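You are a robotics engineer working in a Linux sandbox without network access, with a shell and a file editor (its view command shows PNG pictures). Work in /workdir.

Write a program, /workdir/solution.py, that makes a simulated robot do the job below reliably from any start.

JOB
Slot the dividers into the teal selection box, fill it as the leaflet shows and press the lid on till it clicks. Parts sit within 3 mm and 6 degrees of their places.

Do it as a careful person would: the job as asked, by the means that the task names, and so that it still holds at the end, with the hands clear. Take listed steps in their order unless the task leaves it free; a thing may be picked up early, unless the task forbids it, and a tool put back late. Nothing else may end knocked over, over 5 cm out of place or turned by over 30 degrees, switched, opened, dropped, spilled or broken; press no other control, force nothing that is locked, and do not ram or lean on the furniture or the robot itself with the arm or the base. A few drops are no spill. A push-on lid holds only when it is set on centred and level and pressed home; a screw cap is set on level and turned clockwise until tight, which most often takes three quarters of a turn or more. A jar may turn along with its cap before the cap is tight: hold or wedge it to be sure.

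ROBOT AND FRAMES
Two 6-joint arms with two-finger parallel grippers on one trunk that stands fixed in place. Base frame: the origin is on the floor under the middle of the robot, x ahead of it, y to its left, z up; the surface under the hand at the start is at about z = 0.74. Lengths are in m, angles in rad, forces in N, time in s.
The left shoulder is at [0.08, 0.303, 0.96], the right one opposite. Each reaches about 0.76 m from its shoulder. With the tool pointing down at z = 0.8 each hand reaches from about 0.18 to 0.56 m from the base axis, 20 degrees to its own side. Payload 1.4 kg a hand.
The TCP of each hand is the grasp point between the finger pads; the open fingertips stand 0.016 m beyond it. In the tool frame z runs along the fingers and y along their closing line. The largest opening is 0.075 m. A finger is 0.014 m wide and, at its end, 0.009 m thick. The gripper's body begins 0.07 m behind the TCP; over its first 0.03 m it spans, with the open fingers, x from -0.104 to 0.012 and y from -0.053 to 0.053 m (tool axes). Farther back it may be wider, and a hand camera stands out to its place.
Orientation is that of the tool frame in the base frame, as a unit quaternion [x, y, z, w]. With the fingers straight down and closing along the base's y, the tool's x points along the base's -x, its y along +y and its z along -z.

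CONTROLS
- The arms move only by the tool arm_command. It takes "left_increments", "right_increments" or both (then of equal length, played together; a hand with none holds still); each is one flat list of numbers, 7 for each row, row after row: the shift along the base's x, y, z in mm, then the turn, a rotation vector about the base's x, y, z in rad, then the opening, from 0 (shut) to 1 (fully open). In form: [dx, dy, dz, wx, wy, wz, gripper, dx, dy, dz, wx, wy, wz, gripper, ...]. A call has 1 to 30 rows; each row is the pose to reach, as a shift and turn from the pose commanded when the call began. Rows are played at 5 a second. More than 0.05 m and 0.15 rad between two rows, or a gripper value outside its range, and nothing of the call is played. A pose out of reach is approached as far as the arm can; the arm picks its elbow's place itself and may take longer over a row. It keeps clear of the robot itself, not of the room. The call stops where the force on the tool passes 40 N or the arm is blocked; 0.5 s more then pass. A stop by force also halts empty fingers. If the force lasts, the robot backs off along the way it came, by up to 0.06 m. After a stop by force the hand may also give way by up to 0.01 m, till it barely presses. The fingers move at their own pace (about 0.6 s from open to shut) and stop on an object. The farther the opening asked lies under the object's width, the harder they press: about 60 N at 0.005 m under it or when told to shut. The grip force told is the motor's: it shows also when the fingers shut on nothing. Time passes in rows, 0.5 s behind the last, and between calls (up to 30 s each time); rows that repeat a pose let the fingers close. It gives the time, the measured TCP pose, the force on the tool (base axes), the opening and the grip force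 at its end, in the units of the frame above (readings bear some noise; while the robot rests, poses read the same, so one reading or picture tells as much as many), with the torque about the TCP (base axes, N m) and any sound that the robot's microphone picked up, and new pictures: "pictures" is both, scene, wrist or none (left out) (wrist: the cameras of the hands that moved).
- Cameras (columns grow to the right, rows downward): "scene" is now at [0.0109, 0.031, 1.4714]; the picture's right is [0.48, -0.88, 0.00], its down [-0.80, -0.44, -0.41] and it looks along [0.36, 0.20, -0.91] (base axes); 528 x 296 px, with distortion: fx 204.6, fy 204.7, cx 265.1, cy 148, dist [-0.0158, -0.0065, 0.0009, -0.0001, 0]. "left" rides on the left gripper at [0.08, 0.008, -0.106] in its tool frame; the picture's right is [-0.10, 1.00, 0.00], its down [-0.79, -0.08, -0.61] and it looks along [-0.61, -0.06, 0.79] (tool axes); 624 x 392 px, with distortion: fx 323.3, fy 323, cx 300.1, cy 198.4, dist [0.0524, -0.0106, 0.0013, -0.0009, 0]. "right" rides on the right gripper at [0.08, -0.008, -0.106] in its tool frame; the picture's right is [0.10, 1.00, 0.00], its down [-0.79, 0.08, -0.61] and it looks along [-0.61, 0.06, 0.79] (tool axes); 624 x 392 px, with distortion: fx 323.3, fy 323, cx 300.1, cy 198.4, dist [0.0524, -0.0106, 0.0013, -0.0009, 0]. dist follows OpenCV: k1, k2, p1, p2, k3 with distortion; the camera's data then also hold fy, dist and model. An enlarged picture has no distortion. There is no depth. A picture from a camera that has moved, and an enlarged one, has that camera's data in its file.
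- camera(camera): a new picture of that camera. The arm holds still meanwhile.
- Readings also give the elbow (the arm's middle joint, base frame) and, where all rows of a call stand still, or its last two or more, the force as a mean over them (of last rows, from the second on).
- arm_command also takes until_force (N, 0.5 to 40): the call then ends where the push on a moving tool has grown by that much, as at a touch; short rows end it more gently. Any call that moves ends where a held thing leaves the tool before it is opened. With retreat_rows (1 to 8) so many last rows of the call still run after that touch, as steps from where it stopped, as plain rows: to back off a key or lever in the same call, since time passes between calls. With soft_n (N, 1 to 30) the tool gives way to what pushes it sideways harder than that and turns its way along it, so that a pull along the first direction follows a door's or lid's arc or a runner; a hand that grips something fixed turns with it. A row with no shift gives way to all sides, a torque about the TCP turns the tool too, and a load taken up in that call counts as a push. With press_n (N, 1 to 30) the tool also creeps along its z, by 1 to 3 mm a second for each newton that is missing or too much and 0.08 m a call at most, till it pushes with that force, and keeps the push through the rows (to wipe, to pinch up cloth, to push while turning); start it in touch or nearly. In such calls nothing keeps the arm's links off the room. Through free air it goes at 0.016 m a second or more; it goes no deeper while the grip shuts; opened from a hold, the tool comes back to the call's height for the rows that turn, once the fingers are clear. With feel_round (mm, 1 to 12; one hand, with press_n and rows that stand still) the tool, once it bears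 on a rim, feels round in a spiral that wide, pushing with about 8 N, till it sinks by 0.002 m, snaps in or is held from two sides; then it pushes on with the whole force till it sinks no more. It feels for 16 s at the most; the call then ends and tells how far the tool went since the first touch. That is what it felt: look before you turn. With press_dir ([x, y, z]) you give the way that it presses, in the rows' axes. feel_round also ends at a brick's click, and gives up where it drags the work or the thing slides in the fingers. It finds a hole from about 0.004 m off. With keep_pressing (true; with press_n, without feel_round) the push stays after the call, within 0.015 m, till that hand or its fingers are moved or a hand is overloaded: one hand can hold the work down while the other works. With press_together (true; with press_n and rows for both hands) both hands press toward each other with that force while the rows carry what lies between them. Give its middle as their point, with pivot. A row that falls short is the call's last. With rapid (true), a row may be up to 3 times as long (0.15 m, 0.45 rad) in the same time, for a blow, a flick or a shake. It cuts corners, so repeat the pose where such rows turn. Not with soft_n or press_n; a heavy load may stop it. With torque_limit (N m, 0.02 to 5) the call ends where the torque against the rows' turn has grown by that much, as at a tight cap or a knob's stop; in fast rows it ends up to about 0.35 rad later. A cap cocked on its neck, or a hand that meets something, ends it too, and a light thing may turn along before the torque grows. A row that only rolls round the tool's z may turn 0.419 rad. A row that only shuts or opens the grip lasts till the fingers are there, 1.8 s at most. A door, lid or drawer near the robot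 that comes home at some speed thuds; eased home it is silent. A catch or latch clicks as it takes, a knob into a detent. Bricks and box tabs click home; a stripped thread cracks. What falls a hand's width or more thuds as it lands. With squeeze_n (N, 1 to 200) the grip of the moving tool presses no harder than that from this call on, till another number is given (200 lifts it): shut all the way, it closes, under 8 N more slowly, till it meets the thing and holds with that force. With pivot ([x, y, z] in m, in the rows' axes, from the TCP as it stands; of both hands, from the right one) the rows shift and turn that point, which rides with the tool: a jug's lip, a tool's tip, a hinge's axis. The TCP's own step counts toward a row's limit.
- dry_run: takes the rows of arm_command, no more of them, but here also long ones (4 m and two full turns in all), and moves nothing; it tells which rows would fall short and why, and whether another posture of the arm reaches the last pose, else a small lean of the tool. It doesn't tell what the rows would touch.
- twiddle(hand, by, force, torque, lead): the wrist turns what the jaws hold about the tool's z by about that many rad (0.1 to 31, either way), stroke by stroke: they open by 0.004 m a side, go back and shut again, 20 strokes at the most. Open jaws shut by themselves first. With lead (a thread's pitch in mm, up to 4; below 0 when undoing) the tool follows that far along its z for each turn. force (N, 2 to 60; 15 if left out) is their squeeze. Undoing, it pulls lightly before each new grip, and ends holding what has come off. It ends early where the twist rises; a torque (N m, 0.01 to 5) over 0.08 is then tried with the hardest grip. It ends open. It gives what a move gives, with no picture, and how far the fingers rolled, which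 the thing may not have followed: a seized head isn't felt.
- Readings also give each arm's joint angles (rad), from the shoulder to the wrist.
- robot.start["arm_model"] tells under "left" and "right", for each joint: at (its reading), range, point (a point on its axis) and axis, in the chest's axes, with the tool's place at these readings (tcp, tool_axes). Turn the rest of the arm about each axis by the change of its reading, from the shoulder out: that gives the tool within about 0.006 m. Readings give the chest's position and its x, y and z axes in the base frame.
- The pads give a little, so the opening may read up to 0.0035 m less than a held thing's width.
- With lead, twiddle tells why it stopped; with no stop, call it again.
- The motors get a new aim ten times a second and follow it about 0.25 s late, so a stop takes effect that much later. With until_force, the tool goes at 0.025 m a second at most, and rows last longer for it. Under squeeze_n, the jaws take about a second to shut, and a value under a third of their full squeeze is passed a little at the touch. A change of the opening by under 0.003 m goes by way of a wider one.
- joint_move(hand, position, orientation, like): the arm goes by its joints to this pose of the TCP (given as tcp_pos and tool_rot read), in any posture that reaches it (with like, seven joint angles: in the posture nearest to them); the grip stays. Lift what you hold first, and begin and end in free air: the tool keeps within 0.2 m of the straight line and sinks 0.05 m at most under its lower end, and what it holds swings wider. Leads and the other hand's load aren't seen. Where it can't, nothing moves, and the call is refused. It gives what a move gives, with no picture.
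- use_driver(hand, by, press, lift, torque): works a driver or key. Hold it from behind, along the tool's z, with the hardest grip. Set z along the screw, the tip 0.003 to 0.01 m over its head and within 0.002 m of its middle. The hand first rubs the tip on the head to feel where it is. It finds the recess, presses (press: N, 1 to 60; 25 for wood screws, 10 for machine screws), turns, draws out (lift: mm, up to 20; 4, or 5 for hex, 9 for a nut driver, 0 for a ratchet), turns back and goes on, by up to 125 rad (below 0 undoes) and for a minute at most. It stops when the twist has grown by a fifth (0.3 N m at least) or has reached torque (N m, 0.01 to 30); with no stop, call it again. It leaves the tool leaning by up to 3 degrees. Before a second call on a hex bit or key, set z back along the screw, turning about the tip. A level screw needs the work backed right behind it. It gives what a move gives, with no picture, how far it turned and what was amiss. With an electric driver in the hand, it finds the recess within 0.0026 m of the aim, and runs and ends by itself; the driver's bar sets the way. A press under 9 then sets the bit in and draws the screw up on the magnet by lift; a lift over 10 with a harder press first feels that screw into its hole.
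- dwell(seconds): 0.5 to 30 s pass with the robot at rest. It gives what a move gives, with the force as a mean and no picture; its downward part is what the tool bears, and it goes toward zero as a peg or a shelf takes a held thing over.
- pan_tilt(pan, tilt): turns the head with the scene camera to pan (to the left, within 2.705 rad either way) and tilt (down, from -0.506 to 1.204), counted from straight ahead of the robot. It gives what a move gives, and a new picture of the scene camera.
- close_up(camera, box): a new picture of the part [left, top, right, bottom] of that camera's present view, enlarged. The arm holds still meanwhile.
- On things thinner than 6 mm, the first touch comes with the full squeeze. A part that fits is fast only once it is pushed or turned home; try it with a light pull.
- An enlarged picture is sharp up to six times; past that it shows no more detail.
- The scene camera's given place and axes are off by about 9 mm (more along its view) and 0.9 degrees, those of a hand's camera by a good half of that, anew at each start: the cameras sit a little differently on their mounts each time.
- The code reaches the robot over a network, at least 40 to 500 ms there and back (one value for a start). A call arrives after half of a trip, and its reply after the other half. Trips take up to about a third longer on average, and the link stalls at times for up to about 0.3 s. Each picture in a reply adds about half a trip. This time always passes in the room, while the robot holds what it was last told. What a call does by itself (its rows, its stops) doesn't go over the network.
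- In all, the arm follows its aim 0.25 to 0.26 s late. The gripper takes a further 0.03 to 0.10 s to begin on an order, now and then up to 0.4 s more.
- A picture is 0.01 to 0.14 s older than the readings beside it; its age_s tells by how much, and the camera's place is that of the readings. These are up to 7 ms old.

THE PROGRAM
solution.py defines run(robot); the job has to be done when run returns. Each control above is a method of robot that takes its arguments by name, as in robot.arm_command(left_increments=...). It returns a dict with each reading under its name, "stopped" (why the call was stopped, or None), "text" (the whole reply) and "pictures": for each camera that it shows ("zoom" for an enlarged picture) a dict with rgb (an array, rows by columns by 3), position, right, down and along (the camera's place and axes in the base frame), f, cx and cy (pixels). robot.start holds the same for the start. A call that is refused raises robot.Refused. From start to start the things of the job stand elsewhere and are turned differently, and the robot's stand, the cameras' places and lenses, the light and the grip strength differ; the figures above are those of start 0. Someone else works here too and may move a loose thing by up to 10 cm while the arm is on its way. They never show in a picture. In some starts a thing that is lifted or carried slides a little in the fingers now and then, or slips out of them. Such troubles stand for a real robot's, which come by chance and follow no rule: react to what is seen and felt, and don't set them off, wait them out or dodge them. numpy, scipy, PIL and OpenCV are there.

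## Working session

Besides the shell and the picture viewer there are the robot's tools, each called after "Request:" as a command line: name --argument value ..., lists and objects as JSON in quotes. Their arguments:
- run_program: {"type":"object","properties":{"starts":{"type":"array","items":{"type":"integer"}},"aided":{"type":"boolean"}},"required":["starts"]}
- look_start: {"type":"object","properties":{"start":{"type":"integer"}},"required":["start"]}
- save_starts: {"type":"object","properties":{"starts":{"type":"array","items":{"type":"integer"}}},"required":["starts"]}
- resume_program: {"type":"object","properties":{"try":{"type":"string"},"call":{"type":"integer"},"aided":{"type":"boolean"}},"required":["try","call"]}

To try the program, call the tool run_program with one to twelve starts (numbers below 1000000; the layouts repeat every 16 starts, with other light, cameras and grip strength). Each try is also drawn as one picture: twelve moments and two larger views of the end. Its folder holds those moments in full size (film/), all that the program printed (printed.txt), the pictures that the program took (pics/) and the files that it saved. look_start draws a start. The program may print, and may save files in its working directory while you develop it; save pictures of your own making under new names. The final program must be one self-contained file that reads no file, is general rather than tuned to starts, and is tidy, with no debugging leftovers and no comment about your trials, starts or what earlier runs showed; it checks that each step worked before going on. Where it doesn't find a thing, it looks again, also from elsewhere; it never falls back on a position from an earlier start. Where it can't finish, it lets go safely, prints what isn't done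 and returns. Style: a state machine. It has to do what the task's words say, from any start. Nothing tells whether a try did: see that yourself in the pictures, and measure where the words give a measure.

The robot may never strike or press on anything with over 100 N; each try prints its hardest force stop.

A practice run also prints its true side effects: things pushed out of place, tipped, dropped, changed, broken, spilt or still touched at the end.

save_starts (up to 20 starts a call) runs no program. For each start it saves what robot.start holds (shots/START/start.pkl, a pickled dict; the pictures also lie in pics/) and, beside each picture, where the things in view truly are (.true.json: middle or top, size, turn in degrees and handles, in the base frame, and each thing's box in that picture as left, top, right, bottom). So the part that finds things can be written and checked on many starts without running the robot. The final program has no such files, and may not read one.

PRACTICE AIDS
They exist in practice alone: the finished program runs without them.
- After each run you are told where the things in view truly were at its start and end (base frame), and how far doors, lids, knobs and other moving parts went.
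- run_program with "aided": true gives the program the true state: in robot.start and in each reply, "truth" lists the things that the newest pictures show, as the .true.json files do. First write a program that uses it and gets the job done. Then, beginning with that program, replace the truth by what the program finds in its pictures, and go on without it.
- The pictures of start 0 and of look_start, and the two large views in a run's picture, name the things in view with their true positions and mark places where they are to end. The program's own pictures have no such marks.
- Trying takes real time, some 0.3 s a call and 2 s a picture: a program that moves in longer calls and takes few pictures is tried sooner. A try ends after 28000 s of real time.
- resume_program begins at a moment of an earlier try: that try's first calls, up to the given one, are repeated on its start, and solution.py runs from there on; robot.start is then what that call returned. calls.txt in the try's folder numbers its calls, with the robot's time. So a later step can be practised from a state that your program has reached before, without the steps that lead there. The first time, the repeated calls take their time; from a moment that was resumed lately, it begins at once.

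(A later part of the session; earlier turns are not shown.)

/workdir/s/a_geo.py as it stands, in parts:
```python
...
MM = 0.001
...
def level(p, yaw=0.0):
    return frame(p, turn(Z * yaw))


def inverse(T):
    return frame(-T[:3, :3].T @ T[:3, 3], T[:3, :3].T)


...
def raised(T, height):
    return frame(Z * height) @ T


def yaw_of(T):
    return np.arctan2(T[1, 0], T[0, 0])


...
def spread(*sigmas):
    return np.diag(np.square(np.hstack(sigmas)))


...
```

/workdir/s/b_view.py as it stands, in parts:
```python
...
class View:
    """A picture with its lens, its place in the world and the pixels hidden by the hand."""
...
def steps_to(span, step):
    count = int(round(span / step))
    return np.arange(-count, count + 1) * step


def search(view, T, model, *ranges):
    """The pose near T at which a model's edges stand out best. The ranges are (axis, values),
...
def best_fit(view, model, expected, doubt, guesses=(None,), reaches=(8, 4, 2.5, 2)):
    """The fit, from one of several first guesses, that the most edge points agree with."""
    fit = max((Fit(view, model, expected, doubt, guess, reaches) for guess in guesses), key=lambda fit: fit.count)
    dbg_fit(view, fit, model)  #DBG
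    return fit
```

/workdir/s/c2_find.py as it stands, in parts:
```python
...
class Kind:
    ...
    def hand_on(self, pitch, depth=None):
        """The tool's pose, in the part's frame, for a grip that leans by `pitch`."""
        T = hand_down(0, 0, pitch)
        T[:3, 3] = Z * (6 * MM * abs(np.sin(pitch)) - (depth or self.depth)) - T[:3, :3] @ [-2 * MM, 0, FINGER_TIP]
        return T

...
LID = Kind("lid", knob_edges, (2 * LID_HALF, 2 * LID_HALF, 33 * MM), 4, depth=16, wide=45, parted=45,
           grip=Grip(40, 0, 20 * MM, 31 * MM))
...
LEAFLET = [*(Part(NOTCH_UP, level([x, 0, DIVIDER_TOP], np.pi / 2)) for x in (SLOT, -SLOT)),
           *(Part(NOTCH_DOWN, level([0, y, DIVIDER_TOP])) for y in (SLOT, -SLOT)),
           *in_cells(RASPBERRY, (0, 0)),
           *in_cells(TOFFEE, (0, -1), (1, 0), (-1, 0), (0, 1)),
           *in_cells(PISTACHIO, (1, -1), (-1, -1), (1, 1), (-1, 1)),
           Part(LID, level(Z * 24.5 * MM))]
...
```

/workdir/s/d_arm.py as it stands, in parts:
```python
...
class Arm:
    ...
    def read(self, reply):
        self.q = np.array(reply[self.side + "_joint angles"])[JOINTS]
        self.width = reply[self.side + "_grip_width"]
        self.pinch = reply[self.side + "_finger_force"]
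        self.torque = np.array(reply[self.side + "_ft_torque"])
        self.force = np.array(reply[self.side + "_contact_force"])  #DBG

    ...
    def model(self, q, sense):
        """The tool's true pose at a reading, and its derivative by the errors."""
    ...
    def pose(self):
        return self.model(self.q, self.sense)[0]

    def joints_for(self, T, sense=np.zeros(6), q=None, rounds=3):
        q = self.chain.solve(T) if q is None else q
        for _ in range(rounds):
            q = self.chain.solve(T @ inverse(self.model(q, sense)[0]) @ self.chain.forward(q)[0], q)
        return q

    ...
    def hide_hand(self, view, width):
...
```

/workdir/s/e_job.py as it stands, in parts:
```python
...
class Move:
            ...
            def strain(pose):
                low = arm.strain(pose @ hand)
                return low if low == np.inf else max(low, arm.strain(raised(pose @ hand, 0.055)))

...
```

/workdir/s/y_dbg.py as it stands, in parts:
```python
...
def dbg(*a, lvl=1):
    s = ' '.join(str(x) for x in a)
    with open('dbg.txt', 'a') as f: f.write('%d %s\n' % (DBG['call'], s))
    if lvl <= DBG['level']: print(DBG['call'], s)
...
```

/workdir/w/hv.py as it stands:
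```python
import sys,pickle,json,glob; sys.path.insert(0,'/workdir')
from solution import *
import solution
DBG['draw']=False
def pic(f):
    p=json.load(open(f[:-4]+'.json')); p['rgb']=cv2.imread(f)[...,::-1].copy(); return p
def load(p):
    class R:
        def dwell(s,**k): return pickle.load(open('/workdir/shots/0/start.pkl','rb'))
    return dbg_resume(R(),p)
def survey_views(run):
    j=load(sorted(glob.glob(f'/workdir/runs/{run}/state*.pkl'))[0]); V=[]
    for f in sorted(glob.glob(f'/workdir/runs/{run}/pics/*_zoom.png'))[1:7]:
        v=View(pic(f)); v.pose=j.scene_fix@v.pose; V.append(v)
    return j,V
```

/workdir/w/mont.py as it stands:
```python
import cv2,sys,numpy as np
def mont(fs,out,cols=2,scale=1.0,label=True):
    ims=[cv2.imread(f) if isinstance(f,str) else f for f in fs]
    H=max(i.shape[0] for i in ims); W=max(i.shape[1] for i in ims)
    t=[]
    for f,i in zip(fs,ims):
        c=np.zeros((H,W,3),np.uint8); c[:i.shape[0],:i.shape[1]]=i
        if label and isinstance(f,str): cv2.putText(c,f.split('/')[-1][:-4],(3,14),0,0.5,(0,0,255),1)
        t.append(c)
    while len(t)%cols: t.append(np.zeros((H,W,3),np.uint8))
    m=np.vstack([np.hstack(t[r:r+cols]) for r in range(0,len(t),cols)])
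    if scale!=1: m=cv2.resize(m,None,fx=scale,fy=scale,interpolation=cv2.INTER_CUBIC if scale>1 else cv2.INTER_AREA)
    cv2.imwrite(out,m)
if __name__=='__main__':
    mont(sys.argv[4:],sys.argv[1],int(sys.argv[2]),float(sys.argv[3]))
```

View /tmp/a.png

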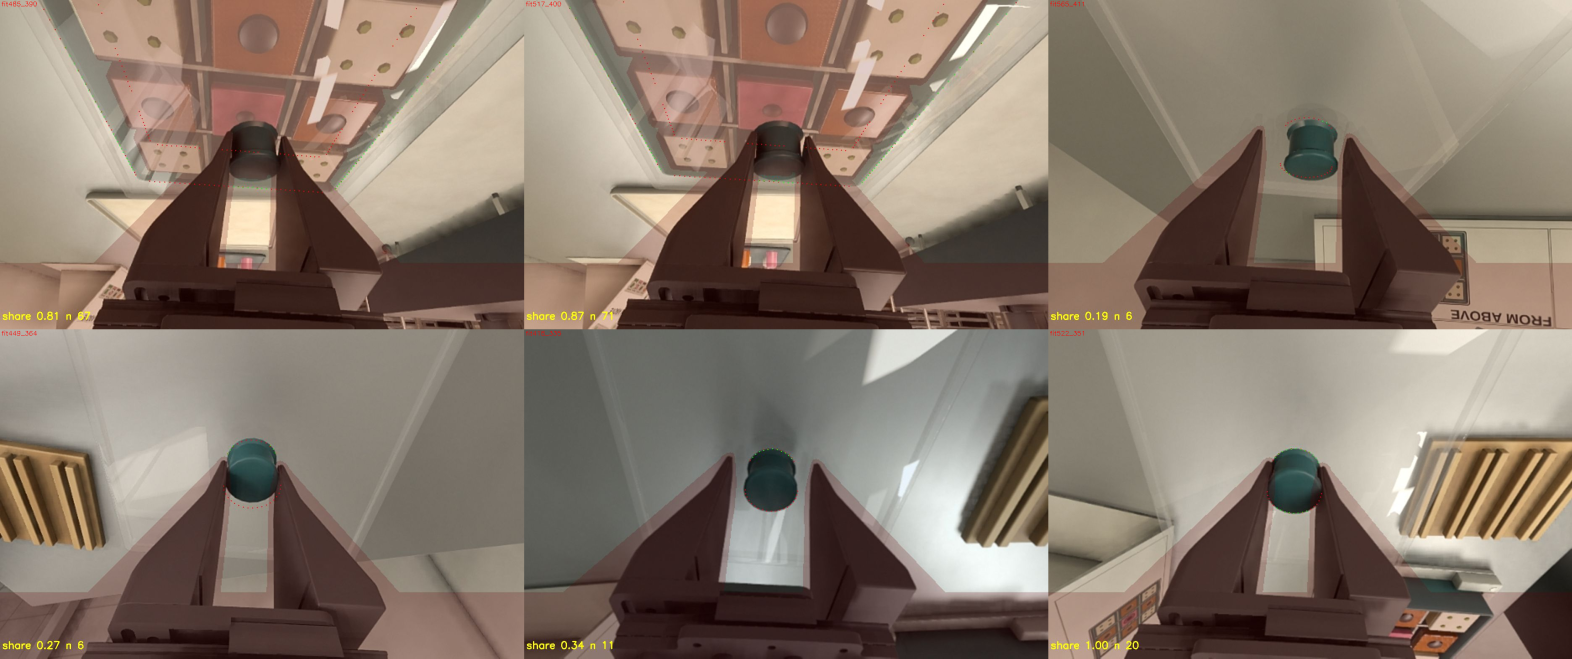

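```bash
cd /workdir && awk '$1>=460 && $1<=484' runs/035_start52/dbg.txt | grep "follow" | tr -s ' ' | sed 's/follow right//' | cut -c1-130; awk '$1>=516 && $1<=526' runs/035_start52/dbg.txt | tr -s ' ' | sed 's/follow right//' | cut -c1-130; python3 - <<'E'
import sys; sys.path.insert(0,'/workdir/w')
from hv import *
j=load('/workdir/runs/035_start52/state460.pkl')
a=j.arms[1]
print(a.chain.limits*57.3)
np.set_printoptions(precision=2)
for p in (0.0,0.2,0.4):
  for yaw in (0,90,180,-90):
    T=raised(j.box@LEAFLET[-1].pose@level(0,np.radians(yaw)-yaw_of(j.box)),0.02)@LID.hand_on(p)
    print(p,yaw,a.joints_for(T),'%.2f'%a.strain(T), 'L %.2f'%j.arms[0].strain(T))
E
```

```text
461  [ -4. 16.7 -17.1 14.5 1.3 1.8] leads [[-7, -29, -20, -22, -16, -16], [8, 22, 11, 23, 15, 13]]
463  [ -7.2 14. -24.9 16.7 1.6 3.2] leads [[-2, -29, -5, -32, -17, -18], [8, 14, 11, 23, 15, 13]]
465  [ -6.4 7.3 -41.3 12.2 2.4 2.1] leads [[-2, -29, -5, -39, -17, -18], [12, 9, 36, 23, 15, 13]]
466  [-2.4 5.1 -8.3 -6.8 0.4 -0.9] leads [[-2, -32, -5, -35, -17, -18], [13, 9, 41, 23, 15, 13]]
467  [-4. 2. -2. -9. 5.4 0. ] leads [[-2, -32, -5, -35, -21, -18], [13, 9, 41, 30, 15, 13]]
468  [ 0. 0. -3. 13.3 8.9 5.5] leads [[-2, -32, -5, -35, -27, -18], [13, 9, 41, 20, 15, 10]]
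469  [ 0. 0. -2. 4.5 6.2 -1.2] leads [[-2, -32, -5, -38, -31, -17], [13, 9, 41, 20, 15, 10]]
470  [0. 0. 0. 2.4 3.8 0. ] leads [[-2, -32, -5, -40, -34, -17], [13, 9, 41, 20, 15, 10]]
473  [-1.2 33.1 1.5 4. -0.4 0.7] leads [[-2, -42, -5, -40, -34, -17], [13, 9, 41, 19, 15, 10]]
475  [ -0.1 -22. 21.9 -18.4 -10.7 2.6] leads [[-2, -35, -12, -40, -31, -18], [14, 9, 41, 25, 15, 10]]
476  [ 5.1 -19.3 45.5 -24.9 3.3 -4.1] leads [[-2, -35, -12, -25, -31, -15], [10, 21, 41, 25, 13, 10]]
478  [-4.4 -4. 27.9 -8.2 -3.3 2.1] leads [[-1, -35, -28, -25, -29, -15], [10, 23, 41, 30, 13, 8]]
479  [ 0. -1. 9. 9.2 -3.8 -1.7] leads [[-1, -35, -28, -31, -29, -14], [10, 23, 41, 30, 16, 8]]
480  [ 0. 0. 0. 20.2 -4.7 2. ] leads [[-1, -35, -28, -45, -29, -14], [10, 23, 41, 30, 19, 8]]
481  [ 0. 0. 0. 18.2 -4.7 0. ] leads [[-1, -35, -28, -46, -29, -14], [10, 23, 41, 30, 22, 8]]
482  [ 0. -2. 3. 14.5 -3.7 0. ] leads [[-1, -35, -28, -46, -29, -14], [10, 23, 41, 30, 25, 8]]
483  [ 0. 0. 2. 16.3 -3.9 0. ] leads [[-1, -35, -28, -46, -29, -14], [10, 23, 41, 30, 28, 8]]
484  [ 0. 0. 0. 18.6 -3.9 0. ] leads [[-1, -35, -28, -46, -29, -14], [10, 23, 41, 30, 30, 8]]
516  [ -1.5 -9.7 18.7 -8.1 -17.5 -0.5] leads [[-1, -37, -32, -43, -29, -19], [13, 23, 35, 21, 12, 7]]
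517 held [-0.1 0.1 -0.1 0.1 1. 0. ] share 0.86 n 18 w 25.7
517 box right [ 0.3 -0.6 -0.7 -1.4 0.4 -0.2] share 0.87 n 71 s 1.1
517 lid near [ 0.2 3.4 8.8 12.3 -11.6 3.1]
517 trim [ 3.3 -0.2 -3.1]
518  [ 0. -2. -2. 6.1 -12.8 2. ] leads [[-1, -37, -32, -46, -29, -19], [13, 23, 35, 21, 21, 7]]
518 trim [ 2.7 -1.1 -1.4]
519  [ -2. 0. 2. 1. -13. 0.8] leads [[-1, -37, -32, -46, -29, -20], [13, 23, 35, 21, 30, 7]]
519 trim [ 1.9 -0.3 -1.2]
520  [ 0. 0. 0. 3.5 -4.7 2. ] leads [[-1, -37, -32, -46, -29, -21], [13, 23, 35, 21, 34, 7]]
520 trim [ 1.5 0. -0.4]
521  [ 0. 0. 0. 1.5 -5.2 2. ] leads [[-1, -37, -32, -46, -29, -23], [13, 23, 35, 21, 37, 7]]
521 trim [ 1.2 -0.3 -0.4]
522  [ 0. -1. 2. 2. -5.2 0. ] leads [[-1, -37, -32, -46, -29, -23], [13, 23, 35, 21, 38, 7]]
522 trim [ 1.5 0. -0.4]
523  [ 0. 0. 0. 1.4 -3.2 0. ] leads [[-1, -37, -32, -46, -29, -23], [13, 23, 35, 21, 38, 7]]
524  [ 7.1 -12.9 1. 3.9 6.7 0.8] leads [[-1, -37, -32, -46, -29, -23], [13, 23, 35, 21, 38, 7]]
525 pressed [ 8.7 -0.7 0.6 -25.6 -42.6 10.1] False
[[-148.  173.]
 [ -88.  118.]
 [   2.  175.]
 [ -88.   88.]
 [   2.  178.]
 [-118.  118.]]
0.0 0 [0.79 1.29 0.4  1.48 1.57 0.85] inf L 0.00
0.0 90 [ 0.91  1.29  0.4   1.47  1.58 -0.6 ] inf L inf
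0.0 180 [ 0.92  0.94  1.05  1.16  1.58 -2.15] inf L inf
0.0 -90 [0.79 0.92 1.1  1.14 1.57 2.42] inf L 0.00
0.2 0 [0.84 1.09 0.75 1.19 1.72 0.89] 0.92 L 0.00
0.2 90 [ 0.86  1.09  0.75  1.17  1.45 -0.63] 0.90 L inf
0.2 180 [ 0.87  1.16  0.61  1.51  1.43 -2.22] inf L inf
0.2 -90 [ 0.84  1.52 -0.12  1.91  1.7   2.48] inf L 0.00
0.4 0 [0.9  0.9  1.12 0.89 1.88 0.92] 0.03 L 0.00
0.4 90 [ 0.81  0.88  1.17  0.82  1.31 -0.65] 0.00 L inf
0.4 180 [ 0.81  1.26  0.45  1.73  1.29 -2.31] inf L inf
0.4 -90 [0.89 1.26 0.46 1.76 1.82 2.56] inf L 0.00
```

```bash
cd /workdir && ls runs/035_start52/film; grep -E "^(474|477|485|517|525|548|583) " runs/035_start52/calls.txt; ls runs/035_start52/pics | awk -F_ '$1>=500 && $1<=690' | grep png | tr '\n' ' '
```

```text
00_0s.png
01_22s.png
02_89s.png
03_143s.png
04_181s.png
05_237s.png
06_351s.png
07_444s.png
08_561s.png
09_701s.png
10_958s.png
11_1090s.png
474 902.2 s camera
477 910.1 s camera
485 919.7 s camera
517 958.4 s camera
525 970.8 s arm_command
548 1002.4 s arm_command
583 1065.7 s camera
500_left.png 503_zoom.png 505_right.png 507_right.png 514_right.png 517_right.png 520_right.png 529_right.png 537_right.png 545_right.png 553_right.png 559_right.png 562_right.png 574_right.png 580_right.png 586_right.png 588_right.png 604_right.png 606_right.png 611_right.png 616_right.png 618_right.png 623_right.png 626_right.png 629_right.png 632_right.png 634_right.png 643_right.png 646_zoom.png 
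```

```bash
cd /workdir/runs/035_start52 && python3 ../../w/mont.py /tmp/a.png 2 1.2 pics/520_right.png pics/529_right.png pics/629_right.png film/10_958s.png
```

```text
(no output)
```

View /tmp/a.png

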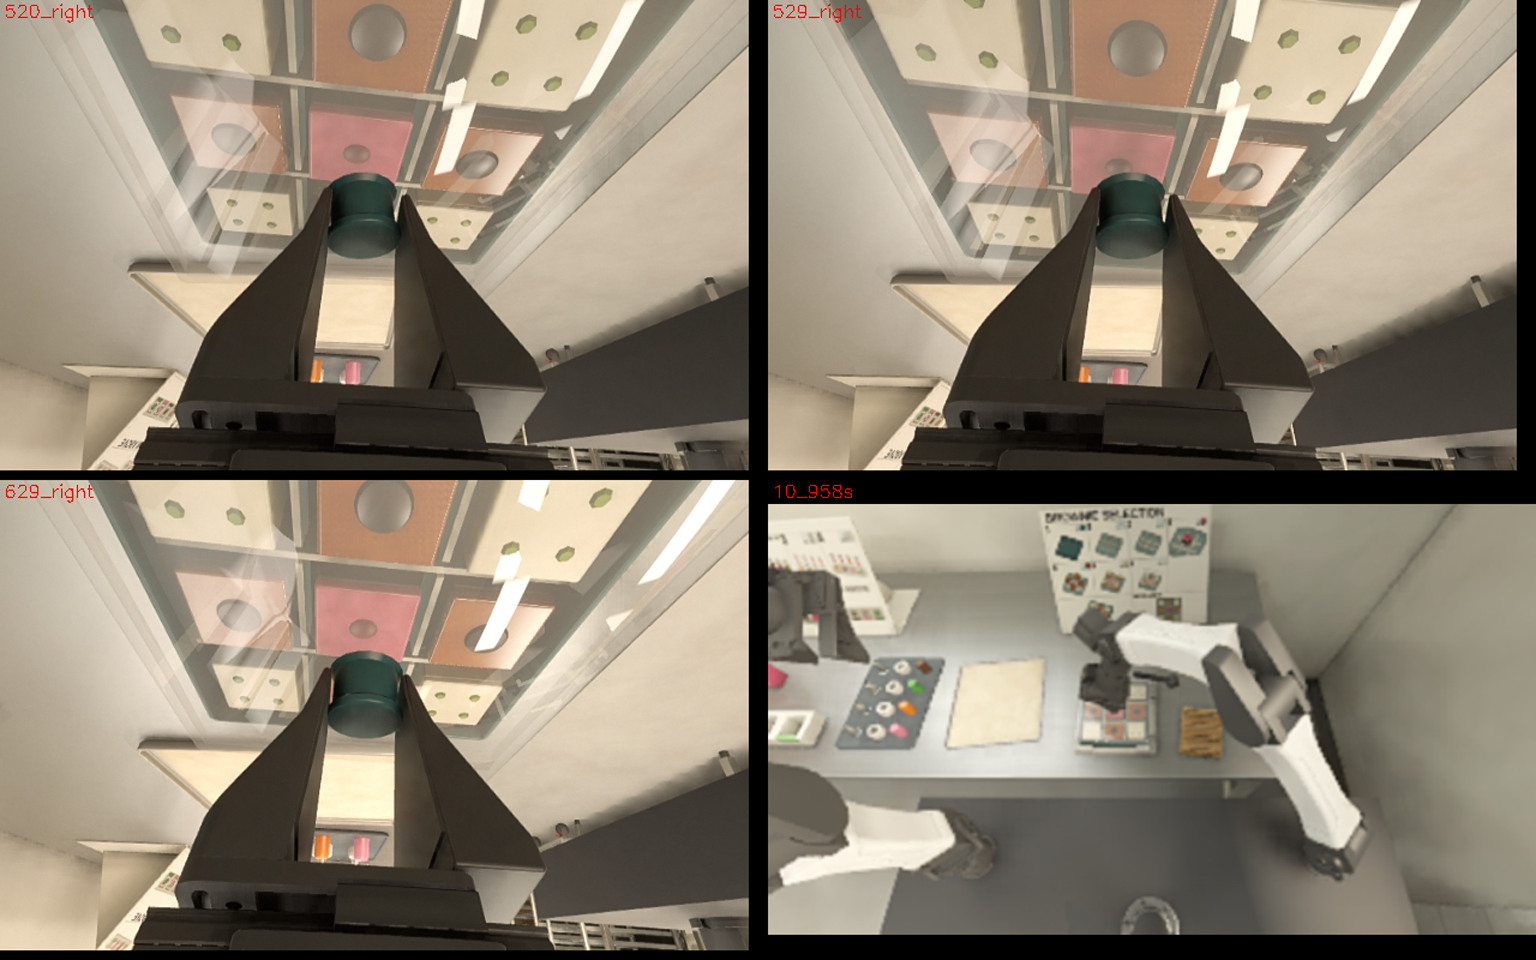

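```bash
cd /workdir && cat >> w/hv.py <<'E'
import re,os
def hand_pics(run):
    """call number -> picture file, for the camera calls"""
    calls=[int(l.split()[0]) for l in open(f'/workdir/runs/{run}/calls.txt') if l.strip().endswith('camera')]
    files=sorted((f for f in glob.glob(f'/workdir/runs/{run}/pics/*.png') if re.search(r'_(left|right)\.png',f) and '/000_' not in f),key=lambda f:int(os.path.basename(f).split('_')[0]))
    return dict(zip(calls,files))
E
cat > w/knob.py <<'E'
import sys; sys.path.insert(0,'/workdir/w')
from hv import *
for d in sorted(glob.glob('/workdir/runs/03[045]_*')):
    run=os.path.basename(d); L=open(d+'/dbg.txt').read().split('\n')
    st=sorted(glob.glob(d+'/state*.pkl'))
    if not st: continue
    j=load(st[-1]); P=hand_pics(run); on=False; out=[]
    for l in L:
        m=re.match(r'\d+ == \d+ (\w+) .*?(left|right).*pitch ([\d.]+)',l)
        if m: on=m[1]=='lid'; side=m[2]; pitch=float(m[3]); out.append('//') if on else 0
        if on and re.match(r'\d+ held \[',l):
            c=int(l.split()[0]); arm=j.arms[side=='right']; v=View(pic(P[c])); arm.hide_hand(v,0.026)
            T=inverse(arm.mount)@inverse(LID.hand_on(pitch))
            near=steps_to(9*MM,MM)
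            g=search(v,T,LID.model(),(0,near),(2,near))
            f=best_fit(v,LID.model(),T,spread(4*MM,0.5*MM,3*MM,0.05,0.05,0.001),[None,g],(5,3,2,2))
            out.append('%.0f,%.0f/%.0f,%.0f(%d)'%(f.shift[0]*1e3,f.shift[2]*1e3,f.shift[3]*1e3,f.shift[4]*1e3,f.share*10))
        if on and 'pressed' in l: out.append('OK' if 'True' in l else 'FAIL')
    if out: print(run[2:],pitch,' '.join(out))
E
python3 w/knob.py
```

```text
0_start42 0.2 // // -1,-0/14,-4(5) -1,1/8,-8(10) -1,0/11,-5(10) -1,0/12,-5(10) -1,0/12,-1(8) -1,1/11,-3(8) -2,1/11,-2(6) -1,0/12,-7(10) FAIL
0_start43 0.0 // // 2,-1/18,-9(10) 1,-0/14,-9(10) 1,-0/14,-9(10) 1,-0/14,-10(10) 1,-0/14,-9(10) 1,-0/15,-11(10) 1,-0/13,-12(10) FAIL
0_start44 0.0 // 1,1/19,-3(4) 1,1/17,-3(9) 1,0/17,-8(8) 1,0/18,-8(10) OK
0_start45 0.0 // -1,-1/17,-1(10) -2,-0/16,-1(9) -2,0/15,-4(9) -2,0/14,-4(10) OK
0_start47 0.4 // // // // // // 0,-0/12,-6(5) 0,-0/4,-4(8) 1,-1/8,-6(10) 0,-0/-1,0(10) 0,-0/7,-11(9) 1,-1/7,-13(8) 0,-0/9,-5(9) 0,-1/8,-10(9) 0,-0/5,-11(5) OK
4_start41 0.3 // -0,1/8,-6(9) 0,0/14,-2(5) -2,3/3,-22(7) -1,1/7,-12(7) 0,0/13,-1(5) OK
4_start46 0.0 // // // -1,0/10,1(10) -1,0/9,1(6) -1,0/8,4(6) -1,1/7,2(6) OK
4_start47 0.4 // // // // // // // // // // // // // // // // //
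4_start48 0.0 // -1,0/11,0(10) -1,0/11,-0(9) -1,0/11,-2(9) -1,0/10,-1(10) OK
5_start49 0.0 // -0,-0/14,-2(5) -0,-0/12,-3(9) -0,-0/11,-5(10) -0,-0/12,-2(9) OK
5_start50 0.0 // 1,0/10,-5(10) 1,1/8,-3(10) 1,1/8,-5(10) OK
5_start51 0.0 // 0,-0/11,-7(5) 1,-1/13,-9(9) 1,-1/14,-7(8) 0,-1/13,-11(9) OK
5_start52 0.4 // 0,1/-4,-17(10) 1,0/-42,-15(10) 1,0/-38,-20(10) 1,0/-35,-27(9) 1,0/-34,-25(9) 1,0/-37,-16(10) 1,0/-35,-13(10) 1,-0/-20,-9(9) FAIL 2,-0/16,40(10) 2,-0/16,34(9) 2,0/13,31(10) 1,0/15,25(10) FAIL // // -1,1/5,-9(10) -1,1/4,-5(10) -1,1/3,-6(10) -1,1/8,-11(10) OK
5_start53 0.4 // 0,1/7,-18(8) 0,2/3,-8(10) 0,1/2,-11(9) -0,-2/26,-6(8) OK
5_start54 0.0 // -0,-0/13,-1(10) -1,0/9,-0(10) -1,0/9,1(10) FAIL -1,1/8,-0(9) -1,1/8,-0(9) -1,0/8,1(10) -1,0/8,0(10) FAIL // 3,-2/8,-17(10) 3,-2/4,-17(10) 3,-2/5,-15(10) 3,-2/6,-16(10) OK
5_start55 0.0 // // 1,-0/9,-6(6) 0,-0/7,-7(8) 1,-0/8,-7(8) 1,-1/9,-4(9) OK
5_start57 0.0 // -2,-9/11,-41(10) -2,-9/12,-41(10) -2,-9/12,-41(10) // 0,-1/3,-6(10) 0,-0/4,-5(10) 0,-0/3,-8(10) 0,-0/4,-8(10) OK
```

```bash
cd /workdir; ls s w; wc -l s/*.py; cat build.sh
```

```text
s:
a_geo.py
b_view.py
c2_find.py
c_parts.py
d_arm.py
e_job.py
x1.py
x10.py
x11.py
x12.py
x13.py
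x14.py
x2.py
x3.py
x4.py
x5.py
x6.py
x7.py
x8.py
x9.py
x_common.py
y_dbg.py

w:
D.pkl
D2.pkl
D3.pkl
a.png
an1.py
an2.py
arm0.py
b.png
base0.py
box0.py
cams.pkl
dbg.txt
ed.py
fitb.py
fitl.py
grips.py
hv.py
kin0.py
knob.py
lg.sh
lib0.py
lint.py
m.py
mod.py
mont.py
ov0.png
ov1.png
scene.py
sv.py
t1.py
t10.py
t11.py
t12.py
t13.py
t14.py
t2.py
t3.py
t4.py
t5.py
t6.py
tf.py
tp.py
truth1.pkl
vis0.py
    80 s/a_geo.py
   180 s/b_view.py
   325 s/c2_find.py
    85 s/c_parts.py
   319 s/d_arm.py
   760 s/e_job.py
    29 s/x1.py
    17 s/x10.py
    21 s/x11.py
    26 s/x12.py
    12 s/x13.py
    45 s/x14.py
    36 s/x2.py
    18 s/x3.py
    27 s/x4.py
     9 s/x5.py
    35 s/x6.py
     8 s/x7.py
    28 s/x8.py
    23 s/x9.py
    48 s/x_common.py
    71 s/y_dbg.py
  2202 total
#!/bin/bash
# build.sh [extra files]: dev build with debugging
cd /workdir/s; cat a_geo.py b_view.py c_parts.py c2_find.py d_arm.py y_dbg.py "$@" > ../solution.py
```

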